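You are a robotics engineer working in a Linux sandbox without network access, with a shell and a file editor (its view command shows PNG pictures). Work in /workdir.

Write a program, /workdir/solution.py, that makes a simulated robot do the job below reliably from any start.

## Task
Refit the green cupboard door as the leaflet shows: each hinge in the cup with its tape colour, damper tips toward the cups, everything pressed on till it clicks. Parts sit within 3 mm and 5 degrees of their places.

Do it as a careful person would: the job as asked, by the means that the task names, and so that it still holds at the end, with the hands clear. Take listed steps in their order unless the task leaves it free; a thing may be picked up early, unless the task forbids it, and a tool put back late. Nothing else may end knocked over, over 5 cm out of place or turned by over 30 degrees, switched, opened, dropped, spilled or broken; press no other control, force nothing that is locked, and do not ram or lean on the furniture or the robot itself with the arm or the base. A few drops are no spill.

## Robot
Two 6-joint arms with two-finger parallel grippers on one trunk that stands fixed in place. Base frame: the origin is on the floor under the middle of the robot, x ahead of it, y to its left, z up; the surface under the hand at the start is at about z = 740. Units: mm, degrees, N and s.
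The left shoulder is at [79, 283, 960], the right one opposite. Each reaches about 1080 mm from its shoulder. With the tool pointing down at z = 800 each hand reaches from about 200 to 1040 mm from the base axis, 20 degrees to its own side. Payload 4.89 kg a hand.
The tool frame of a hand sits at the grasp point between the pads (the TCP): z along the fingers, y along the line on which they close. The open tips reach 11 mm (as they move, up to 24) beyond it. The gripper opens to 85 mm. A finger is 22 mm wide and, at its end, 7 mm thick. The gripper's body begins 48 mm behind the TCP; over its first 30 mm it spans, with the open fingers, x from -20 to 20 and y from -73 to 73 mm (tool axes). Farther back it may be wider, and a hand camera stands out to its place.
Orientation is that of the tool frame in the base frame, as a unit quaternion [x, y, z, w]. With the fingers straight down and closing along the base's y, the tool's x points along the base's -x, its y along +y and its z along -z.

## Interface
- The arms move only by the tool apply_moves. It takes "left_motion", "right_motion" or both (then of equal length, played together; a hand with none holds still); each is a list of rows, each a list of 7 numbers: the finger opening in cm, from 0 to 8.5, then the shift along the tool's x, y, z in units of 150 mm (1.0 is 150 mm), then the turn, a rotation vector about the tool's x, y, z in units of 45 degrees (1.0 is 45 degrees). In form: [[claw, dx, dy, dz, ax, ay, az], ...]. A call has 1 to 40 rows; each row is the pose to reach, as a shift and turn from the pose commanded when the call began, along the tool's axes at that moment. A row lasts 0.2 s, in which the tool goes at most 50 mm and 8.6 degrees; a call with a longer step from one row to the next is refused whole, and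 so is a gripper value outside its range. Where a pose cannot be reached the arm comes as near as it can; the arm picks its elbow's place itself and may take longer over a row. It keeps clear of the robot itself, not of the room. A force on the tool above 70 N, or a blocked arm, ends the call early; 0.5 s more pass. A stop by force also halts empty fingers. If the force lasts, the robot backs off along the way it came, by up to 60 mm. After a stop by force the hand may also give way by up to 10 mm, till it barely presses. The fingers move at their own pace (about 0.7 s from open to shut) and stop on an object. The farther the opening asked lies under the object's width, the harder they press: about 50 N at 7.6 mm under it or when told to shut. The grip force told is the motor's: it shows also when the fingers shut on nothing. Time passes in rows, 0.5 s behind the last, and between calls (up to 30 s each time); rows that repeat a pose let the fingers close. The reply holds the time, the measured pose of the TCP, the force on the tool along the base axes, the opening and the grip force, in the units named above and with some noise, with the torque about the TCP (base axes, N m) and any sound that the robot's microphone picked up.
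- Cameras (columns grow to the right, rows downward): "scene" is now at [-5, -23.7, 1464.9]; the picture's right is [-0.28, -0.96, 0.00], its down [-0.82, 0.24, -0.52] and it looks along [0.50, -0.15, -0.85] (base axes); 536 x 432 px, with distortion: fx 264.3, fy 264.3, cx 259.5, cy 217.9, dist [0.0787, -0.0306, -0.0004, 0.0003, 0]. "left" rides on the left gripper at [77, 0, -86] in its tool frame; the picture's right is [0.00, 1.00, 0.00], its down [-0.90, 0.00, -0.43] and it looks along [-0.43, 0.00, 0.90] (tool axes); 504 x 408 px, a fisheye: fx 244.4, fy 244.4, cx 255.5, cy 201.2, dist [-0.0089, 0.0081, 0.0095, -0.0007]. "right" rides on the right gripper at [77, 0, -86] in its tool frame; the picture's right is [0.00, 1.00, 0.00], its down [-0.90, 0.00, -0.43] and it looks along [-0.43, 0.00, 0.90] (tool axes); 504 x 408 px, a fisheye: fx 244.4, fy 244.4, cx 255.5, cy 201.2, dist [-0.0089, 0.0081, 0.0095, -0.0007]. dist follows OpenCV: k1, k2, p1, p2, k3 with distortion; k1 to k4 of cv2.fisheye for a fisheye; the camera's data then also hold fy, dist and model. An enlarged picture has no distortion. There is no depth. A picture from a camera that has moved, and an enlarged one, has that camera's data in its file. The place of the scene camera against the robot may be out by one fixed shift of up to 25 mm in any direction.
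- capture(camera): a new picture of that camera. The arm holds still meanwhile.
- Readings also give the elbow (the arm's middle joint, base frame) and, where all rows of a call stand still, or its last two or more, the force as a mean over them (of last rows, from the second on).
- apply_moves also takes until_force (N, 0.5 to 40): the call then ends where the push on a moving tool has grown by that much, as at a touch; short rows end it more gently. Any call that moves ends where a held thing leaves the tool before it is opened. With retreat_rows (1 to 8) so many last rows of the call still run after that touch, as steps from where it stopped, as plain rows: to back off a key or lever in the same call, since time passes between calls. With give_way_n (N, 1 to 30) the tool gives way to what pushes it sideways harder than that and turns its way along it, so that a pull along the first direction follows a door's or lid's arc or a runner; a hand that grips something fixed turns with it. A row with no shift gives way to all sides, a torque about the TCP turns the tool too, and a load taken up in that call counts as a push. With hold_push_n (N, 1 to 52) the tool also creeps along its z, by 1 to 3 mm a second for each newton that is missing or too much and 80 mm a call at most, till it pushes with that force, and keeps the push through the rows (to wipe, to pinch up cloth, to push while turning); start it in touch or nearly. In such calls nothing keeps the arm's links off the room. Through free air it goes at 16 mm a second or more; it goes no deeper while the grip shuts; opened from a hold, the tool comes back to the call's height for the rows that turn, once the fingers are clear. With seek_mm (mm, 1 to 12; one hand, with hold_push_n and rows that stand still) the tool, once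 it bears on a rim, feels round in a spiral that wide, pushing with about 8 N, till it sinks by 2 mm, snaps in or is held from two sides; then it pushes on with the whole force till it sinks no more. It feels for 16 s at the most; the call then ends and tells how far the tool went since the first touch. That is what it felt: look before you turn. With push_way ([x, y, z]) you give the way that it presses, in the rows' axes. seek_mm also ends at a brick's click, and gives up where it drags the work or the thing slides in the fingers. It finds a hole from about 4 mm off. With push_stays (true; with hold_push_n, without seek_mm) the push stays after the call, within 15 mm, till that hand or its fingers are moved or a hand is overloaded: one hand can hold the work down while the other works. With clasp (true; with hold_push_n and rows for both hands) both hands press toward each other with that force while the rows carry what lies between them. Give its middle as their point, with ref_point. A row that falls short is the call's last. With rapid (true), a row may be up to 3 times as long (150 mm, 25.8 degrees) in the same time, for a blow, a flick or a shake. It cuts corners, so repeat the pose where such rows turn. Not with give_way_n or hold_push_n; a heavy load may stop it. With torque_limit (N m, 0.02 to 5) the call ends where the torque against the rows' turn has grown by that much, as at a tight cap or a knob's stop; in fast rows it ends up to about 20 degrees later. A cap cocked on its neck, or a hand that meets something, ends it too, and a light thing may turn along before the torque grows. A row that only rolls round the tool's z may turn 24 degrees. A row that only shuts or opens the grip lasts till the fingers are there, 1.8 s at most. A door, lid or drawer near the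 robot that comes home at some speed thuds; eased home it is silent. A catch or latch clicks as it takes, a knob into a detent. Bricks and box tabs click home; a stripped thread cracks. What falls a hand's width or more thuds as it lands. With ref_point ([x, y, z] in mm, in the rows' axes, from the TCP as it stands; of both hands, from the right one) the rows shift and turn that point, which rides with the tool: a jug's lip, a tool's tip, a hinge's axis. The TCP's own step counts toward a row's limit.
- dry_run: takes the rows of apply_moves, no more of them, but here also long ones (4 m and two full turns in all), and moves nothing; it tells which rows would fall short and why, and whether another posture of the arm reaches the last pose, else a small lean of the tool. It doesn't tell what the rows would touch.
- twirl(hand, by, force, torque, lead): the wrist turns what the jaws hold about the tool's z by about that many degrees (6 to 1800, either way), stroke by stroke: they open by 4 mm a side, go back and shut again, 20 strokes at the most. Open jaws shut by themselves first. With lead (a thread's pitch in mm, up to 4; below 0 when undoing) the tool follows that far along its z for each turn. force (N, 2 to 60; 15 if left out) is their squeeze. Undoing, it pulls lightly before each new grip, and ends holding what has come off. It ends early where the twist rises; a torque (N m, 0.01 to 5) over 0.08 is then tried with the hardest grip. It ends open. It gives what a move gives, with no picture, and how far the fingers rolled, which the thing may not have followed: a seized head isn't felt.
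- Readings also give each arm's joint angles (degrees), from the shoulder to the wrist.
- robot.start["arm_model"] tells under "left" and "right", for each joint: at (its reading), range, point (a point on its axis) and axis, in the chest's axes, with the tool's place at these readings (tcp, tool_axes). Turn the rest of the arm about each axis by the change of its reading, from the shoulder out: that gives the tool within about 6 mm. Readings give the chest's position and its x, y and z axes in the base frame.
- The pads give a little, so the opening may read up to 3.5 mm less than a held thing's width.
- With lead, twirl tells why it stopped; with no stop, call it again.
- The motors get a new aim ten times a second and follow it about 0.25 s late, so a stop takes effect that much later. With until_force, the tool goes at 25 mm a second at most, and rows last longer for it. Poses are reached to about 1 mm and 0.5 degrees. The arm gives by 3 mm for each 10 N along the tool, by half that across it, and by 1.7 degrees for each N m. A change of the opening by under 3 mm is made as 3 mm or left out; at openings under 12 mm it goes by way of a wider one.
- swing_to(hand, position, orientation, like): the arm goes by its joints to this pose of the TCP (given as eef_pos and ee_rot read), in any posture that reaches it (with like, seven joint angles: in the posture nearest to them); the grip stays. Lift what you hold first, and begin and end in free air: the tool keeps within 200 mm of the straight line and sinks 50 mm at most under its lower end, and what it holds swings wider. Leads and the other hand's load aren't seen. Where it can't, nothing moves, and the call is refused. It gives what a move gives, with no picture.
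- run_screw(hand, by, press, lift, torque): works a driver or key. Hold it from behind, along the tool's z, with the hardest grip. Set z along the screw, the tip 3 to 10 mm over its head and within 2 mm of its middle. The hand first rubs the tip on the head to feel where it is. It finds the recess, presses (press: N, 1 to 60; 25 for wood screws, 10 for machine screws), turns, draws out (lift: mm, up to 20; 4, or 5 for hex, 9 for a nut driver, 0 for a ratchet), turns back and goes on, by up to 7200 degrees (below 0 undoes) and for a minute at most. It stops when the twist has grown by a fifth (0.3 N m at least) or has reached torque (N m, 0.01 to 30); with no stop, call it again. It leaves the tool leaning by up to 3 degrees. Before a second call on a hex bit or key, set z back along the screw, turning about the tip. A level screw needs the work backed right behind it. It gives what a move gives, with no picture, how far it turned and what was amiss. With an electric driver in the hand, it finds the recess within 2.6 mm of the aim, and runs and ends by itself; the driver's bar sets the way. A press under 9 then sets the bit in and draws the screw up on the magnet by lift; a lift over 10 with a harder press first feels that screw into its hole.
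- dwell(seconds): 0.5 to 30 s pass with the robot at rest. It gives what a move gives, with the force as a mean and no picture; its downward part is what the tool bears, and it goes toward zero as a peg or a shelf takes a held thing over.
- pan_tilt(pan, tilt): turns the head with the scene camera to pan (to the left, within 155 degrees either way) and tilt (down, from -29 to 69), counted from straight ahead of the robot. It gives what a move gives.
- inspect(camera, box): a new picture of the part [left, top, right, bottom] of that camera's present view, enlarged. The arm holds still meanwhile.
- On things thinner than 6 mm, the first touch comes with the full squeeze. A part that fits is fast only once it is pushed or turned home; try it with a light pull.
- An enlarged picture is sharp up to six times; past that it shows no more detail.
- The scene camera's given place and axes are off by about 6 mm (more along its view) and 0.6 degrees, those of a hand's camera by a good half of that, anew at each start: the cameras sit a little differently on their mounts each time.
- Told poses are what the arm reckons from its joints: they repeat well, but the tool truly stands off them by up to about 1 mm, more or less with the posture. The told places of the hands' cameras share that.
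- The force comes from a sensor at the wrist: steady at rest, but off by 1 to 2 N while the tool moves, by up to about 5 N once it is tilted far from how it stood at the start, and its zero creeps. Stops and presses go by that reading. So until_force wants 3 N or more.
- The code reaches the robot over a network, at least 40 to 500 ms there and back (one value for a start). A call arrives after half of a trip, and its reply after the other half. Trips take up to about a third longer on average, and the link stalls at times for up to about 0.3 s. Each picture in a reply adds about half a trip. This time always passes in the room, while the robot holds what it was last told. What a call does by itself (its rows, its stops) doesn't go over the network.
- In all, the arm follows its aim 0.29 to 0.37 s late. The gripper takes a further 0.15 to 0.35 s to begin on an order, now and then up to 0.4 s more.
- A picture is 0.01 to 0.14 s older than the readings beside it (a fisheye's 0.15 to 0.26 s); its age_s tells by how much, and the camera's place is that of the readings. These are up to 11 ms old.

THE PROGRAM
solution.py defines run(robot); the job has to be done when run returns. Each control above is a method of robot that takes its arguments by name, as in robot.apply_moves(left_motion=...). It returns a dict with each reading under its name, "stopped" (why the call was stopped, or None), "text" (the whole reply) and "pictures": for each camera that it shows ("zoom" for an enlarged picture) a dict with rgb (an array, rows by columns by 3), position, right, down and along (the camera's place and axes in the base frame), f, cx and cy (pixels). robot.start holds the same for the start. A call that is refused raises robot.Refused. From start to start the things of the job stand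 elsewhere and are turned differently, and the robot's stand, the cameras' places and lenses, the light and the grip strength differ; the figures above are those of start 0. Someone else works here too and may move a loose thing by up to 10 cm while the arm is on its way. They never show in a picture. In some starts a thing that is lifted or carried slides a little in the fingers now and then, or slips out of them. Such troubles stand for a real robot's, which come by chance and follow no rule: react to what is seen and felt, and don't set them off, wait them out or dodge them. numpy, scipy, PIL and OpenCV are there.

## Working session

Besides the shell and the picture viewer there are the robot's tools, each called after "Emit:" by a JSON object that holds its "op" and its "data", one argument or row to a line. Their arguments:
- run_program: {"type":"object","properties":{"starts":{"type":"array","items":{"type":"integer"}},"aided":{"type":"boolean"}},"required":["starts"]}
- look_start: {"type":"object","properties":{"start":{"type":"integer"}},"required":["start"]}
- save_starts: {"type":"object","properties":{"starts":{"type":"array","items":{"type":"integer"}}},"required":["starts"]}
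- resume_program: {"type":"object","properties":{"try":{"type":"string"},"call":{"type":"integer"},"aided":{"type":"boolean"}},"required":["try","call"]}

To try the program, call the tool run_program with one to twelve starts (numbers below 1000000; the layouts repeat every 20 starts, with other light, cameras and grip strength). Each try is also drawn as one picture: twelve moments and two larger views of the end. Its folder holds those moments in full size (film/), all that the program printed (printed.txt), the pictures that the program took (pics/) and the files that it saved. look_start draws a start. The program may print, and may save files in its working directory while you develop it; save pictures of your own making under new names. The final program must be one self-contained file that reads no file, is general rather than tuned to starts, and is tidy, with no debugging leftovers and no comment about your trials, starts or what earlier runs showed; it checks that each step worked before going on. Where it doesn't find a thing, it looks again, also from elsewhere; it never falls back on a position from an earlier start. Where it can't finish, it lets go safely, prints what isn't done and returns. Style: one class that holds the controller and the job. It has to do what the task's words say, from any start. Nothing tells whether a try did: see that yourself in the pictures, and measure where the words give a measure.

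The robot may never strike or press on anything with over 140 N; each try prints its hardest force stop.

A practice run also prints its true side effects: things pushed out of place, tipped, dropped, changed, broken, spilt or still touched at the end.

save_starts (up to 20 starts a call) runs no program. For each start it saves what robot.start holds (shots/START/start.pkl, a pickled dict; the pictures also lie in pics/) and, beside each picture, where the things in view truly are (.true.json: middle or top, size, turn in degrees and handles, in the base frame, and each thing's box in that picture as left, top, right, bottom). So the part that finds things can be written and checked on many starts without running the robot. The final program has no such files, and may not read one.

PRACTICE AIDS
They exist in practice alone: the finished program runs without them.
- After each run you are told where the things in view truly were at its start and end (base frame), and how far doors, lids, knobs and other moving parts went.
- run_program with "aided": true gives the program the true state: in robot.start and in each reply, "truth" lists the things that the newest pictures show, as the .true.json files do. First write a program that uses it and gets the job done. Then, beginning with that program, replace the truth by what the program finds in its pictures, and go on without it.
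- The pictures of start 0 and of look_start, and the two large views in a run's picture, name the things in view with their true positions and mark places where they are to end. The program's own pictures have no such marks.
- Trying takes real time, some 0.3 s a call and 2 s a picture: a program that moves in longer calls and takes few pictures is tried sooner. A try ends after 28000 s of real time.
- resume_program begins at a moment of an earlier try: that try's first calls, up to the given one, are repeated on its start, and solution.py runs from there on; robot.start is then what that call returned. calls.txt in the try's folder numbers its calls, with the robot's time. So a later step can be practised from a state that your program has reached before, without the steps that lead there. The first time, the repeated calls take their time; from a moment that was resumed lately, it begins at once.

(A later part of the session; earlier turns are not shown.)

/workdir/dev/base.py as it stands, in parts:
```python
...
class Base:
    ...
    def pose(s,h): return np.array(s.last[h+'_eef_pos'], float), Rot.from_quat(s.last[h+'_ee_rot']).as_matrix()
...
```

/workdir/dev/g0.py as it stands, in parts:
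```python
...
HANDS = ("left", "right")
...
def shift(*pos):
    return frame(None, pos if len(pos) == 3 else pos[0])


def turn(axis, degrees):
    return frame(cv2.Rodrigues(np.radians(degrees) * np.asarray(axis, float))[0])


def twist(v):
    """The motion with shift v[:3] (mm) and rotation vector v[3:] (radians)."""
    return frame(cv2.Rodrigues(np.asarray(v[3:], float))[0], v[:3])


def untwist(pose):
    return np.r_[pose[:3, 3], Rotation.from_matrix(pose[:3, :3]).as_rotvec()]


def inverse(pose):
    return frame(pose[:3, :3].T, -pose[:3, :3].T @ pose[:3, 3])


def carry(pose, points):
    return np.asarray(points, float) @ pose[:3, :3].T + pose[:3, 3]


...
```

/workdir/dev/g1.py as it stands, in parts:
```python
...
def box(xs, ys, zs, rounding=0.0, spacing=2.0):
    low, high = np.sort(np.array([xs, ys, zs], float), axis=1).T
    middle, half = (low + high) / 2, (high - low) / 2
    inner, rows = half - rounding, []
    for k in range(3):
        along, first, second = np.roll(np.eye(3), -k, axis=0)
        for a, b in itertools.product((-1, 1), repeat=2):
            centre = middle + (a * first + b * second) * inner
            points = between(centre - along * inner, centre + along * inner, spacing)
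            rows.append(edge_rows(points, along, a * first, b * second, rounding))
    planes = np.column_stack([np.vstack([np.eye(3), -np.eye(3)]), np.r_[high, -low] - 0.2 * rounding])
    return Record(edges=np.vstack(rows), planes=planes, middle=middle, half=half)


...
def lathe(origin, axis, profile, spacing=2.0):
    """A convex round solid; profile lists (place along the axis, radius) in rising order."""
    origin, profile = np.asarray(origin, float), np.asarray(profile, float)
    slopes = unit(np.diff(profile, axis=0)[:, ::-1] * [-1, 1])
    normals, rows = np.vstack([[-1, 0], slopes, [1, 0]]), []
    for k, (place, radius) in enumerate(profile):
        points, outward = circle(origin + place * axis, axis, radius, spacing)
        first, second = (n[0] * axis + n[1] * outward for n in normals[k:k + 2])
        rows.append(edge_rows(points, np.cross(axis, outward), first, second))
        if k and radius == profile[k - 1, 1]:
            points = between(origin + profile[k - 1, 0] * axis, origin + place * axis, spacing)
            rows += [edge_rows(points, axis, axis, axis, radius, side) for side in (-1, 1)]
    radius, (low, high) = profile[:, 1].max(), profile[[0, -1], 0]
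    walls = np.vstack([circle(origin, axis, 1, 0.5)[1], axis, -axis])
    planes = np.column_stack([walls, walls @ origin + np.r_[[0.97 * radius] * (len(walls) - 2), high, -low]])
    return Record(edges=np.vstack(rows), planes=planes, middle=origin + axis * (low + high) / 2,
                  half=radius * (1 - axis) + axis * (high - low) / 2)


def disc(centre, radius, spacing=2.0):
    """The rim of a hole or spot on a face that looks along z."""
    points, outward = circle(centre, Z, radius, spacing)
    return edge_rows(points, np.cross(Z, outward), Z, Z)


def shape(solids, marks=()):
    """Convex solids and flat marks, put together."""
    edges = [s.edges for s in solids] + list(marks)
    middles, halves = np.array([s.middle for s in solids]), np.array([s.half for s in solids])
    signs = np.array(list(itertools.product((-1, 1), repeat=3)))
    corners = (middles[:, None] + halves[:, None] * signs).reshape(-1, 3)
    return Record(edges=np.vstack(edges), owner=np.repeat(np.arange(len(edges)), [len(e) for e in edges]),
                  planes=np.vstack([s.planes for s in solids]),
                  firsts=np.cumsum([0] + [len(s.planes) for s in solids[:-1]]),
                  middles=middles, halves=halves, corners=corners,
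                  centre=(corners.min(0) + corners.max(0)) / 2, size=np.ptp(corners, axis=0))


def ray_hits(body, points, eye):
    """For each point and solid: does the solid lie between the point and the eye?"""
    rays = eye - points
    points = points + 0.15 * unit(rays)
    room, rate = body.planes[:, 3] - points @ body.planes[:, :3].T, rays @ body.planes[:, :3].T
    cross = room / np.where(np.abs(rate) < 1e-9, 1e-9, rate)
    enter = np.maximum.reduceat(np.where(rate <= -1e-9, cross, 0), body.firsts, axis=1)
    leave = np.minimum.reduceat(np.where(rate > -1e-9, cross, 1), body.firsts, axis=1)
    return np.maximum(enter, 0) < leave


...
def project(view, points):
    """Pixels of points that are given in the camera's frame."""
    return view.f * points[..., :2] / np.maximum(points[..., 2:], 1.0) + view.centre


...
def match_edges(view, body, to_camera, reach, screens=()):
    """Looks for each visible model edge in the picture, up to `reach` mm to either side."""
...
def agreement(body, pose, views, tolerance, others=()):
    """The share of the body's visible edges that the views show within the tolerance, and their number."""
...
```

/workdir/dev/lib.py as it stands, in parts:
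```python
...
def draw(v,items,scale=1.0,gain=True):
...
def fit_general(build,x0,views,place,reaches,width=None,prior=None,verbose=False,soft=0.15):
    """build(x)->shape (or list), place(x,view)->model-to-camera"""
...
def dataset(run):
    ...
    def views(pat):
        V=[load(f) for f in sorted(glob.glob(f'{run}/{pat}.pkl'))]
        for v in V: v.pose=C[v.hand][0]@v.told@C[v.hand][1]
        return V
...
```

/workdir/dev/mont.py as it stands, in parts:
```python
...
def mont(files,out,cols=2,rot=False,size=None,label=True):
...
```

View /tmp/a.png

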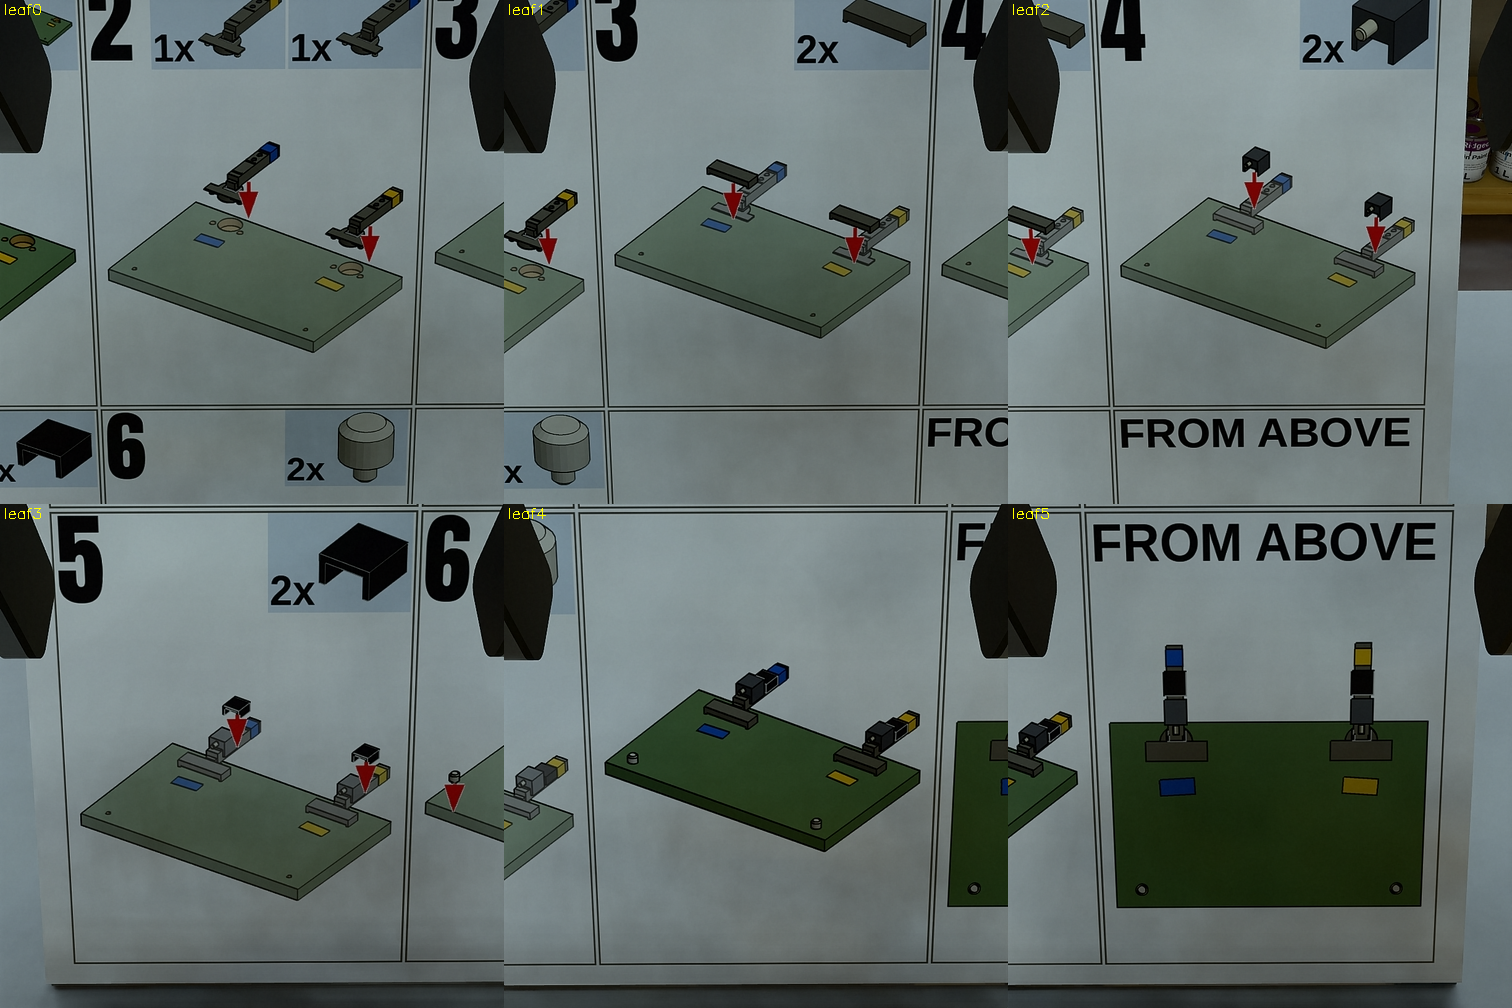

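View /tmp/b.png

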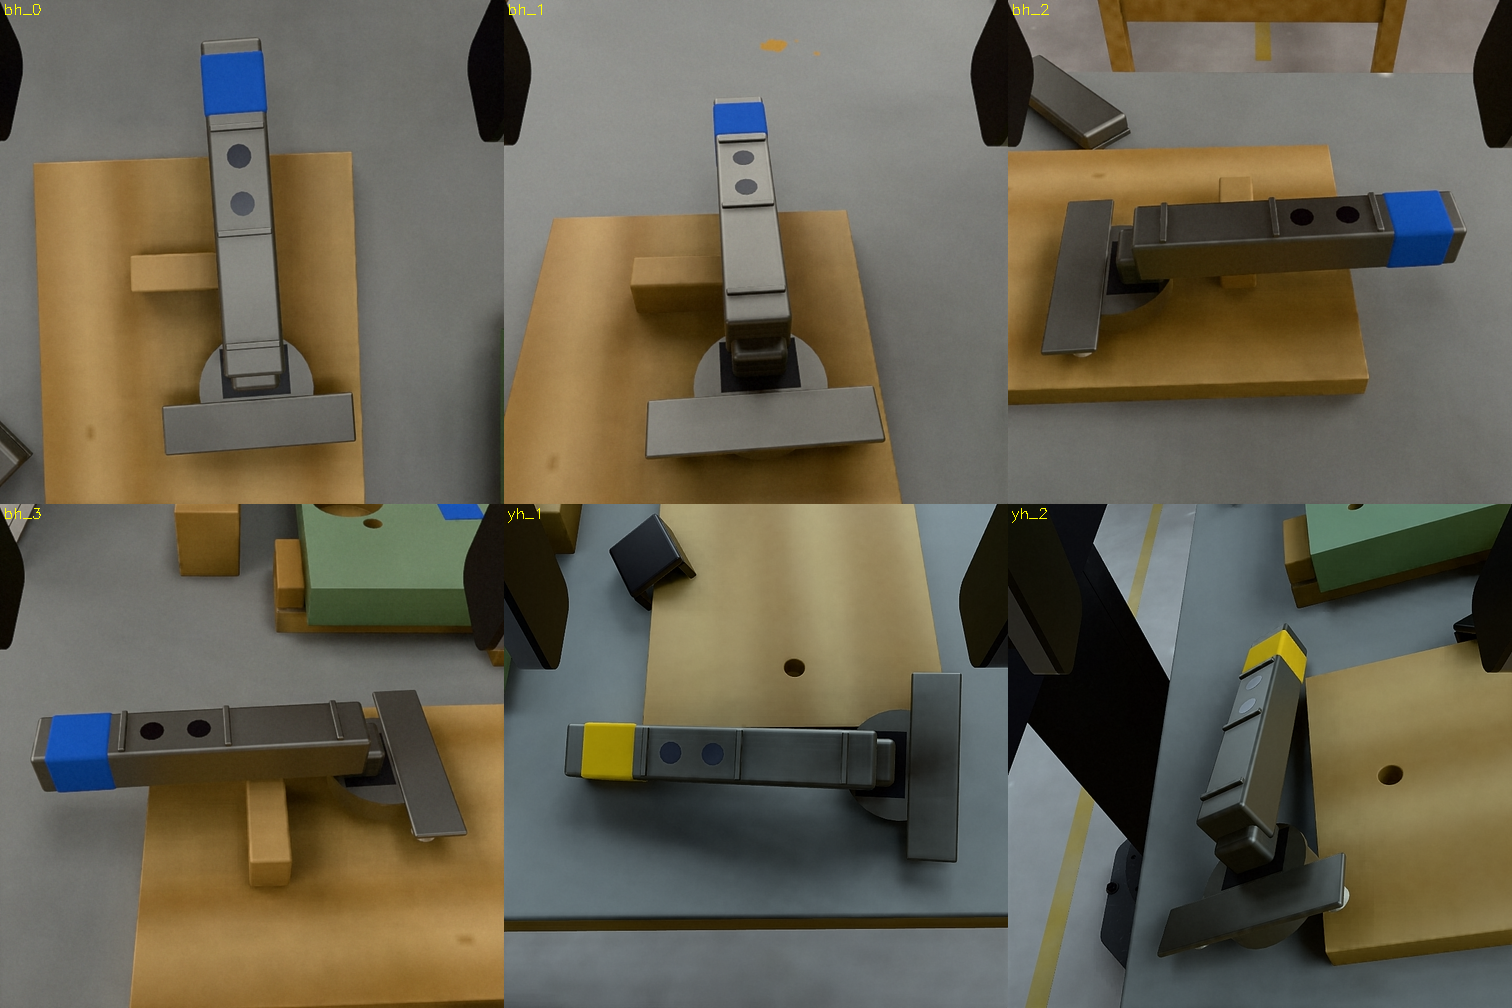

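```bash
cd /workdir; cat > /tmp/v.py <<'E'
for f in('g0','g1','lib'): exec(open(f'dev/{f}.py').read())
d=dataset(21); V=d.views('sur_1_*')+d.views('sur_0_*')
mont([v.rgb[::-1,::-1,::-1].copy() for v in V[::2][:4]+V[1::2][:4]+V[8::2]],'/tmp/a.png',4,size=400)
print([ (t['centre'],t['yaw']) for t in d.things if t['name']=='leaflet'][:1],d.D)
E
python3 /tmp/v.py
```

```text
[([737.0, -139.0, 873.0], -79.0)] [ 375. -130.  771.]
```

View /tmp/a.png

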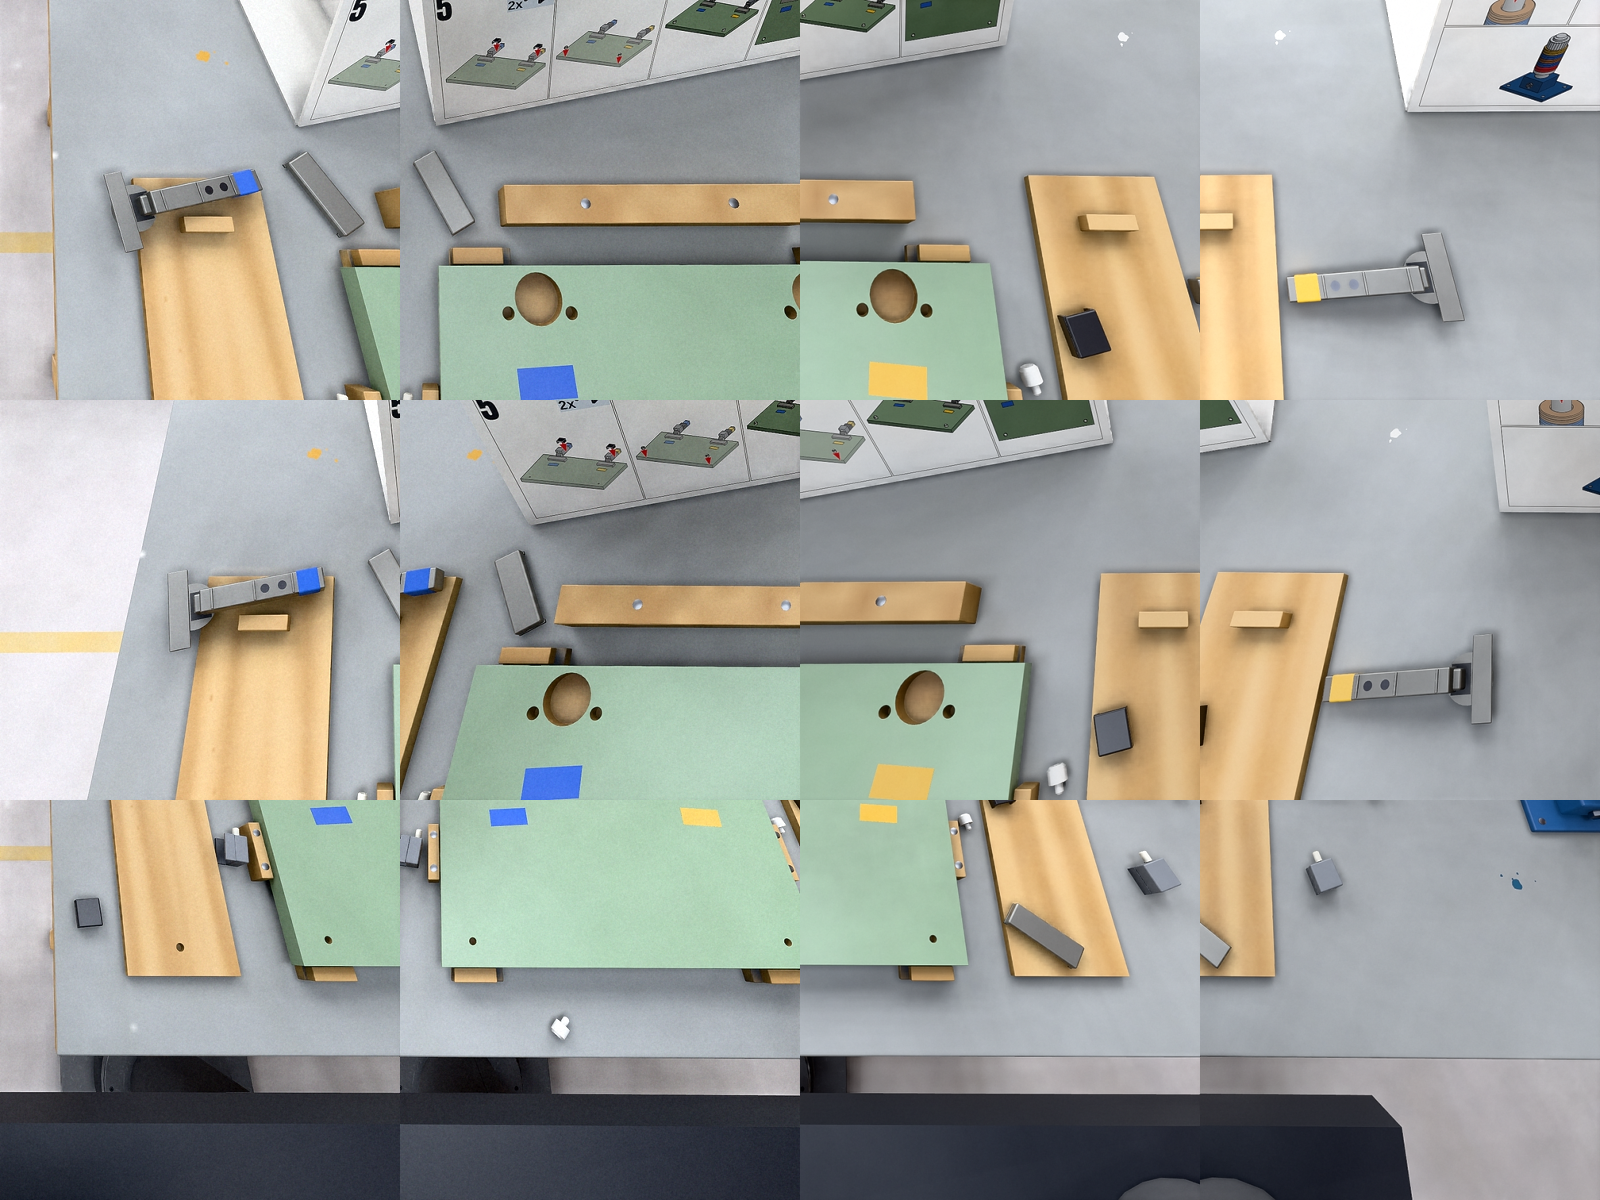

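```bash
cd /workdir; python3 - <<'E'
s=open('dev/g1.py').read()
s=s.replace("return Record(edges=np.vstack(rows), planes=planes, middle=middle, half=half)","return Record(edges=np.vstack(rows), planes=planes, frame=shift(middle), half=half)")
s=s.replace("""planes=planes, middle=origin + axis * (low + high) / 2,
""","""planes=planes, frame=shift(origin + axis * (low + high) / 2),
""")
a=s.index("def shape(solids"); b=s.index("def ray_hits")
s=s[:a]+'''def placed(solid, pose):
    edges, normals = solid.edges.copy(), solid.planes[:, :3] @ pose[:3, :3].T
    edges[:, :12] = (edges[:, :12].reshape(-1, 3) @ pose[:3, :3].T).reshape(-1, 12)
    edges[:, :3] += pose[:3, 3]
    planes = np.column_stack([normals, solid.planes[:, 3] + normals @ pose[:3, 3]])
    return Record(edges=edges, planes=planes, frame=pose @ solid.frame, half=solid.half)


def shape(solids, marks=(), **more):
    """Convex solids and flat marks, put together."""
    edges = [s.edges for s in solids] + list(marks)
    signs = np.array(list(itertools.product((-1, 1), repeat=3)))
    corners = np.vstack([carry(s.frame, s.half * signs) for s in solids])
    return Record(edges=np.vstack(edges), owner=np.repeat(np.arange(len(edges)), [len(e) for e in edges]),
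                  planes=np.vstack([s.planes for s in solids]),
                  firsts=np.cumsum([0] + [len(s.planes) for s in solids[:-1]]),
                  frames=np.array([s.frame for s in solids]), halves=np.array([s.half for s in solids]),
                  corners=corners, centre=(corners.min(0) + corners.max(0)) / 2,
                  size=np.ptp(corners, axis=0), **more)


'''+s[b:]
open('dev/g1.py','w').write(s)
E
cat > dev/g2.py <<'E'


# ---------------------------------------------------------------- the things of the job

SIDES = (1, -1)
DOOR_HEIGHT = 31.0
CUP, DOWEL, BUFFER_HOLE = np.array([87.5, 105, 0]), np.array([-9.5, 23.5, 0]), np.array([-88, 150, 0])


def mirrored(point, side):
    return point * [1, side, 1]


def door_shape():
    """Origin in the middle of the top face; the cups lie toward +x."""
    marks = [disc(mirrored(CUP, s), 17.75) for s in SIDES]
    marks += [disc(mirrored(CUP, s) + mirrored(DOWEL, t), 4.47, 1.5) for s in SIDES for t in SIDES]
    marks += [disc(mirrored(BUFFER_HOLE, s), 3.47, 1.3) for s in SIDES]
    return shape([box((-110, 110), (-180, 180), (-19, 0), 0, 4)], marks)


def jig_shape():
    floor = -DOOR_HEIGHT
    solids = [box((140, 170), (-125, 125), (floor, 4), 1, 4)]
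    for s in SIDES:
        solids.append(box((-30, 30), (s * 181, s * 193), (floor, -7), 1, 4))
        for t in SIDES:
            solids.append(box((t * 111, t * 123), (s * 128, s * 169), (-19, -7.5), 1, 4))
            solids.append(box((t * 80, t * 123), (s * 122, s * 172), (floor, -19), 1, 4))
    return shape(solids)


def board_shape():
    return shape([box((-150, 150), (-55, 55), (0, 10), 0, 4), box((106, 117), (-20, 20), (10, 25), 0.8, 3)],
                 [disc((-125, 0, 10), 3.6)])


def leaflet_shape():
    sheet = box((-0.5, 0.5), (-210, 210), (-282, 0), 0, 4)
    return shape([placed(sheet, shift(0, 0, 265) @ turn(Y, 20 * s)) for s in SIDES])


def hinge_shape():
    """Origin in the middle of the cup, level with the door's face; the arm lies toward +x."""
    solids = [lathe((0, 0, 0), Z, [(-11.3, 17.3), (0, 17.3)]), lathe((0, 0, 0), Z, [(0, 18.6), (0.45, 18.6)]),
              box((-18, -3), (-31, 31), (0, 1.6), 0.3), box((2.75, 12), (-7.4, 7.4), (0, 11.7), 1.2),
              box((9.2, 109.7), (-9.1, 9.1), (3.4, 19.4), 1.55), box((86.2, 104.9), (-9.25, 9.25), (3.25, 19.55), 1.55)]
    solids += [lathe(mirrored(DOWEL, s), Z, [(-9, 3.75), (0, 3.75)]) for s in SIDES]
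    solids += [box((x - 0.73, x + 0.73), (-7.9, 7.9), (18.4, 20.35), 0.3) for x in (18.05, 51.1, 82.15)]
    return shape(solids, [disc((x, 0, 19.4), 3.55, 1.5) for x in (59.6, 73.6)], name="hinge", turns=1)


def legs(length, inner, outer, height):
    return [box((-length, length), (s * inner, s * outer), (0, height), 0.4) for s in SIDES]


def flange_cover_shape():
    return shape([box((-11.5, 11.5), (-35, 35), (2.9, 10.65), 1.55), *legs(11, 31.5, 35, 2.9)],
                 name="flange cover", turns=2)


def damper_shape():
    tip = lathe((0, 0, 18), X, [(-26.05, 2.6), (-25.15, 3.5), (-14.5, 3.5)], 1.5)
    return shape([box((-14.5, 14.5), (-12.5, 12.5), (10.1, 24.1), 1.6), tip, *legs(14.5, 9.5, 12.55, 10.1)],
                 name="damper", turns=1)


def arm_cover_shape():
    return shape([box((-13.45, 13.45), (-12.45, 12.45), (10.05, 13.35), 1.27), *legs(13.45, 9.55, 12.55, 10.05)],
                 name="arm cover", turns=2)


def buffer_shape():
    return shape([lathe((0, 0, 0), Z, [(0, 7), (8.9, 7), (10.9, 4.96)], 1.4),
                  lathe((0, 0, 0), Z, [(-7.24, 1.75), (-6.04, 3), (0, 3)], 1.4)], name="buffer", turns=0)


DOOR, JIG, BOARD, LEAFLET = door_shape(), jig_shape(), board_shape(), leaflet_shape()
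KINDS = HINGE, FLANGE_COVER, DAMPER, ARM_COVER, BUFFER = (
    hinge_shape(), flange_cover_shape(), damper_shape(), arm_cover_shape(), buffer_shape())
E
cat > /tmp/v.py <<'E'
for f in('g0','g1','g2','lib'): exec(open(f'dev/{f}.py').read())
out=[]
for s in(21,25):
  d=dataset(s); V=d.views('sur_1_[12]_*')+d.views('sur_0_[12]_*')[1:3]
  t=[t for t in d.things if t['name']=='leaflet'][0]
  L=shift(*t['centre'][:2],740)@turn(Z,t['yaw']+90)
  out+=[draw(v,[(LEAFLET,L),(DOOR,shift(d.D)),(JIG,shift(d.D))])[::-1,::-1].copy() for v in V[::1 if s==21 else 3]]
mont(out,'/tmp/a.png',4,size=450)
E
python3 /tmp/v.py
```

```text
(no output)
```

View /tmp/a.png

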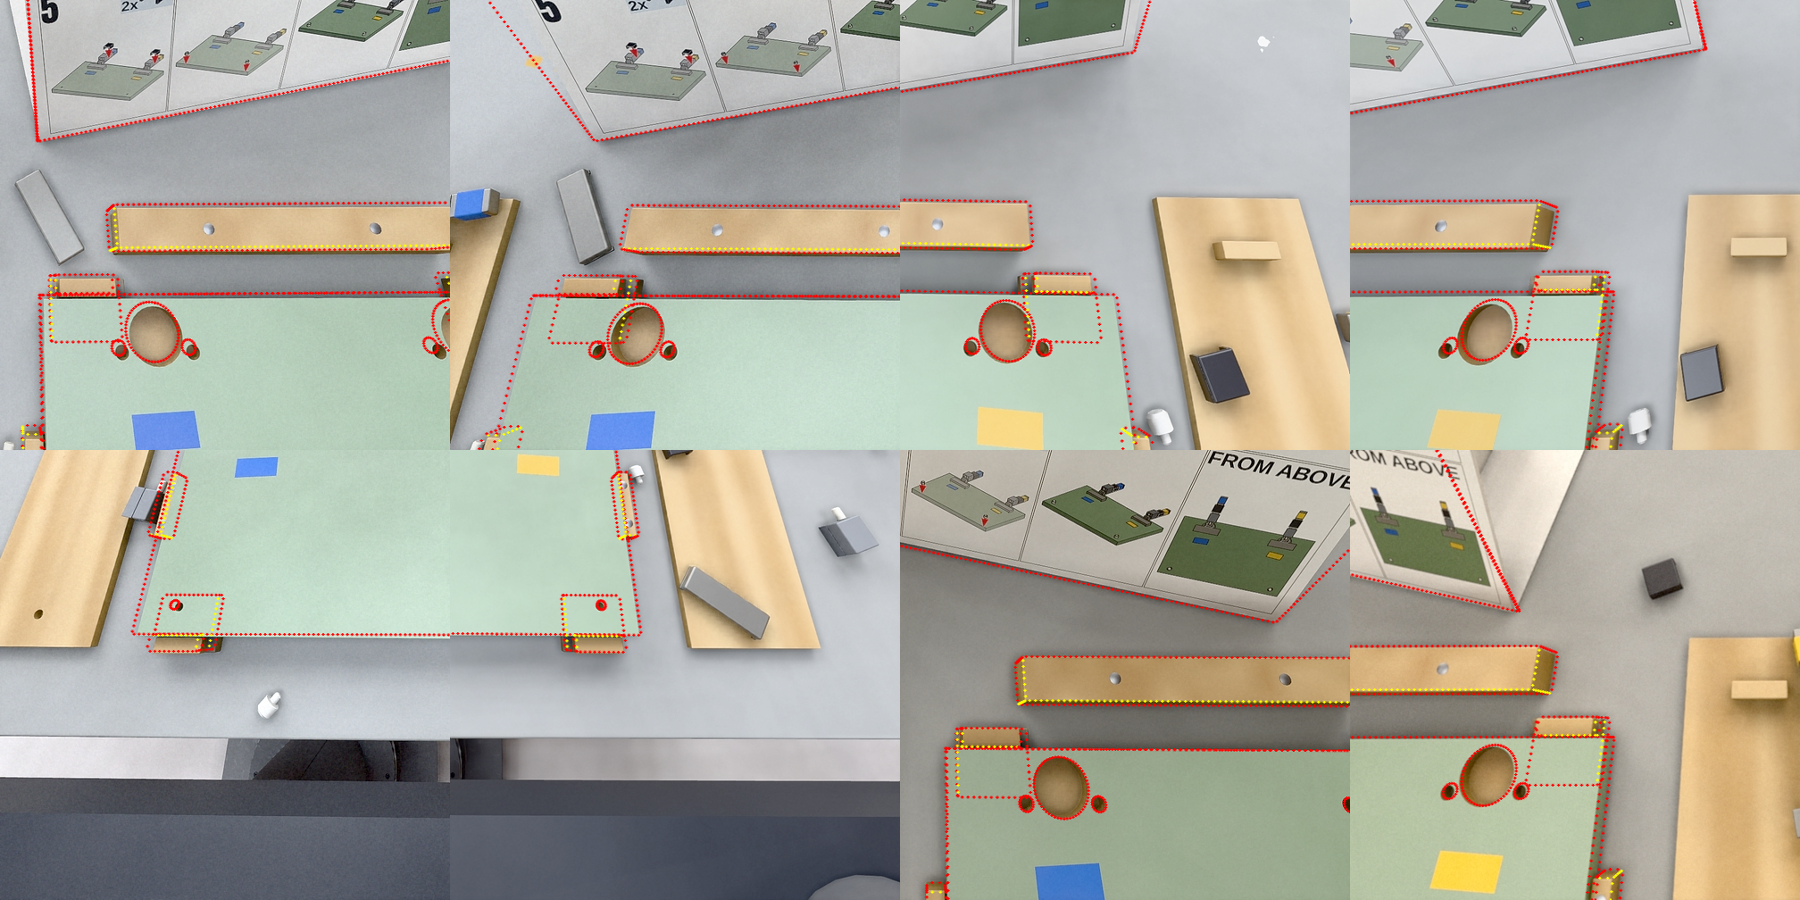

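```bash
cd /workdir; cat > /tmp/v.py <<'E'
for f in('g0','g1','g2','lib'): exec(open(f'dev/{f}.py').read())
for s in(20,21,22,25):
  d=dataset(s)
  for h in HANDS:
    V=[v for v in d.views('cal_*') if v.hand==h]; S=[v for v in d.views('sur_*') if v.hand==h]
    print(s,h,deg(d.C[h][0])[:3],deg(d.C[h][1]),'cal',[round(agreement(DOOR,shift(d.D),[v],.3)[0],2) for v in V],'sur',round(agreement(DOOR,shift(d.D),S,.5)[0],2))
    place=lambda x,v: inverse(v.told@twist(x[6:12]))@shift(d.D)@twist(x[:6]*[1,1,1,0,0,1])
    x0=np.r_[-d.C[h][0][:3,3],0,0,0,untwist(d.C[h][1])]
    x,M,r,N=fit_general(lambda x:DOOR,x0,V+S,place,[4,3,2,1,.6,.4])
    print('    joint',x*([1,1,1,57.3,57.3,57.3]*2),np.median(abs(r)).round(3))
E
python3 /tmp/v.py
```

```text
20 left [-0.88 -0.27 -0.32] [ 1.06  2.21 -2.58  0.13 -0.11 -0.04] cal [np.float64(0.97), np.float64(0.93), np.float64(0.93), np.float64(0.94), np.float64(0.83), np.float64(0.93)] sur 0.45
    joint [ 0.84  0.29  0.3   0.    0.    0.02  0.52  2.06 -2.27  0.1   0.07 -0.  ] 0.106
20 right [-0.07 -1.14  0.55] [ 3.37  0.07 -4.74 -0.36 -0.03 -0.03] cal [np.float64(0.9), np.float64(0.86), np.float64(0.89), np.float64(0.92), np.float64(0.51), np.float64(0.88)] sur 0.67
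    joint [ 0.09  1.18 -0.59  0.    0.    0.07  3.53 -0.01 -5.18 -0.37 -0.07 -0.04] 0.088
21 left [ 0.28 -0.45 -0.36] [-1.3   4.8  -5.25  0.55 -0.35 -0.11] cal [np.float64(0.82), np.float64(0.73), np.float64(0.81), np.float64(0.91), np.float64(0.71), np.float64(0.51)] sur 0.17
    joint [-0.19  0.43 -0.21  0.    0.   -0.06 -3.14  2.48 -5.46 -0.13  0.22 -0.02] 0.177
21 right [-1.13  0.71  0.28] [-2.76 -0.16 -0.18  0.22  0.67 -0.16] cal [np.float64(0.92), np.float64(0.9), np.float64(0.51), np.float64(0.88), np.float64(0.71), np.float64(0.75)] sur 0.15
    joint [ 1.25 -0.77 -0.88  0.    0.    0.03 -1.16 -1.7  -0.15 -0.25  0.14 -0.08] 0.172
22 left [ 0.36 -0.28  0.01] [ 3.01  2.15  1.22 -0.3   0.24 -0.11] cal [np.float64(0.97), np.float64(0.96), np.float64(0.95), np.float64(0.95), np.float64(0.88), np.float64(0.96)] sur 0.47
    joint [-0.36  0.29  0.    0.    0.    0.01  2.85  2.47  1.18 -0.2   0.29 -0.08] 0.109
22 right [-0.77  0.41 -0.17] [ 0.71  1.14  1.19 -0.15  0.69  0.4 ] cal [np.float64(0.96), np.float64(0.93), np.float64(0.92), np.float64(0.9), np.float64(0.77), np.float64(0.9)] sur 0.29
    joint [ 0.73 -0.46  0.07  0.    0.    0.01  1.39  0.65  1.24 -0.29  0.46  0.6 ] 0.157
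25 left [-0.7  -0.67 -0.19] [-2.47  0.77  3.01  0.09  0.29 -0.26] cal [np.float64(0.87), np.float64(0.87), np.float64(0.85), np.float64(0.84), np.float64(0.52), np.float64(0.9)] sur 0.43
    joint [ 1.01  0.4   0.23  0.    0.    0.08 -2.4   0.99  2.71  0.15  0.27 -0.41] 0.106
25 right [ 0.37 -0.17  0.59] [-0.07 -2.24 -1.13  0.45  0.31 -0.1 ] cal [np.float64(0.92), np.float64(0.89), np.float64(0.94), np.float64(0.85), np.float64(0.74), np.float64(0.94)] sur 0.24
    joint [-0.37  0.15 -0.69  0.    0.    0.06  0.83 -2.72 -1.19  0.31  0.02 -0.07] 0.1
```

```bash
cd /workdir; cat > /tmp/v.py <<'E'
for f in('g0','g1','g2','lib'): exec(open(f'dev/{f}.py').read())
for s in(20,21,22,25):
  d=dataset(s)
  for h in HANDS:
    V=[v for v in d.views('cal_*') if v.hand==h]; S=[v for v in d.views('sur_*') if v.hand==h]
    place=lambda x,v: np.diag([1+x[12],1+x[12],1,1])@inverse(v.told@twist(x[6:12]))@shift(d.D)@twist(x[:6]*[1,1,1,0,0,1])
    for v in V+S: v.screens=[]
    x0=np.r_[-d.C[h][0][:3,3],0,0,0,untwist(d.C[h][1]),0]
    x,M,r,N=fit_general(lambda x:DOOR,x0,V+S,place,[6,5,4,3,2,1.5,1,.6,.4])
    print(s,h,x*([1,1,1,57.3,57.3,57.3]*2+[100]),np.median(abs(r)).round(3))
    o=[]
    for v,m in M:
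        y,_,r,_=fit_general(lambda x:DOOR,np.zeros(2),[v],lambda y,v:shift(*y,0)@place(x,v),[2,1,.6],prior=[.1,.1])
        o.append('%.1f,%.1f'%tuple(y))
    print('    ',' '.join(o))
E
python3 /tmp/v.py
```

```text
20 left [ 0.87  0.3   0.36  0.    0.    0.01  0.56  2.14 -3.36  0.1   0.06 -0.    0.3 ] 0.104
     0.1,-0.0 0.1,-0.0 -0.1,-0.2 -0.0,0.1 -0.0,0.1 0.1,-0.0 -0.1,-0.1 -0.1,0.2 -0.3,0.2 -0.1,0.1 -0.1,0.1 -0.7,0.0 -0.0,-0.0 0.1,-0.0
20 right [ 0.09  1.17 -0.6   0.    0.    0.06  3.59 -0.07 -4.2  -0.4  -0.1  -0.04 -0.34] 0.081
     -0.0,0.0 0.1,0.0 -0.0,-0.1 -0.0,0.0 0.0,0.3 0.0,-0.1 0.2,-0.0 0.1,0.4 0.1,-0.1 -0.1,-0.0 -0.1,0.0
21 left [-0.16  0.38 -0.26  0.    0.   -0.02 -3.41  2.   -2.   -0.26  0.33  0.01 -1.28] 0.196
     0.2,0.0 -0.1,0.2 0.0,-0.2 -0.1,-0.1 0.0,0.0 0.6,-0.4 0.6,-0.1 -0.6,0.0 -0.4,0.1 -0.1,-0.0 -0.4,-0.1 0.3,-0.3 0.4,-0.0 0.9,-0.1
21 right [ 1.15 -0.74 -0.68  0.    0.    0.07 -1.   -1.94  1.59 -0.32  0.1  -0.06 -0.73] 0.149
     -0.2,0.0 0.0,0.1 0.0,-0.6 -0.0,-0.0 0.2,0.0 0.2,-0.0 -0.4,0.4 -0.4,-0.4 0.1,-0.1 0.1,-0.0 -0.0,0.0
22 left [-0.36  0.29  0.    0.    0.    0.01  2.85  2.48  1.11 -0.2   0.29 -0.08  0.02] 0.111
     0.0,-0.0 -0.0,-0.0 -0.1,0.0 0.0,0.1 0.0,-0.0 0.1,0.0 -0.0,-0.1 -0.3,0.0 0.1,-0.0 0.0,0.1 -0.3,0.1 0.0,0.1 -0.3,-0.1
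22 right [ 0.72 -0.57  0.15  0.    0.    0.    3.11  0.53  1.05 -0.33 -0.11  0.37 -0.06] 0.112
     -0.2,0.0 0.3,-0.0 0.0,0.1 0.1,-0.3 -0.1,0.1 -0.0,-0.0 0.1,-0.0 -0.1,0.4 0.2,-0.2 -0.0,0.0 -0.0,-0.0
25 left [ 1.01  0.41  0.23  0.    0.    0.08 -2.4   1.    2.57  0.15  0.27 -0.41  0.04] 0.108
     -0.0,-0.0 -0.1,-0.1 -0.0,0.0 0.0,0.0 0.0,0.1 0.1,-0.5 0.6,0.7 -0.6,0.3 -0.3,0.2 -0.1,0.0 -0.5,1.7 0.6,-0.1 0.0,-0.0 0.1,-0.0
25 right [-0.38  0.15 -0.67  0.    0.    0.06  0.88 -2.77 -0.64  0.29  0.   -0.07 -0.19] 0.092
     -0.1,0.0 0.1,0.0 0.1,0.0 0.0,-0.1 -0.1,-0.0 -0.0,0.0 -0.1,0.1 -0.1,-0.1 0.0,-0.1 0.1,0.0 -0.0,0.3
```

```bash
cd /workdir; cat > /tmp/v.py <<'E'
for f in('g0','g1','g2','lib'): exec(open(f'dev/{f}.py').read())
d=dataset(21); h='left'
V=[v for v in d.views('cal_*') if v.hand==h]; S=[v for v in d.views('sur_*') if v.hand==h]
place=lambda x,v: inverse(v.told@twist(x[6:12]))@shift(d.D)@twist(x[:6]*[1,1,1,0,0,1])
x0=np.r_[-d.C[h][0][:3,3],0,0,0,untwist(d.C[h][1])]
x,M,r,N=fit_general(lambda x:DOOR,x0,V+S,place,[6,5,4,3,2,1.5,1,1,1,.6,.6,.4])
print(x*([1,1,1,57.3,57.3,57.3]*2))
out=[]
for v,m in M:
    v.pose=inverse(place(x,v)); im=v.rgb[:,:,::-1].copy()
    m=match_edges(v,DOOR,place(x,v),2.5)
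    px=project(v,carry(place(x,v),m.points))
    for p,n,e,s in zip(px,m.normal,m.miss,m.strength):
        if s>.3: cv2.line(im,tuple(int(a) for a in p),tuple(int(a) for a in p+n*e*20),(0,0,255),1,cv2.LINE_AA)
    cv2.putText(im,v.name.split('/')[-1],(5,20),0,.6,(255,0,0),2)
    out.append(im)
mont(out[:12],'/tmp/a.png',4,size=420)
E
python3 /tmp/v.py
```

```text
[-0.16  0.39 -0.07  0.    0.   -0.01 -3.32  2.77 -4.56 -0.04  0.3  -0.01]
```

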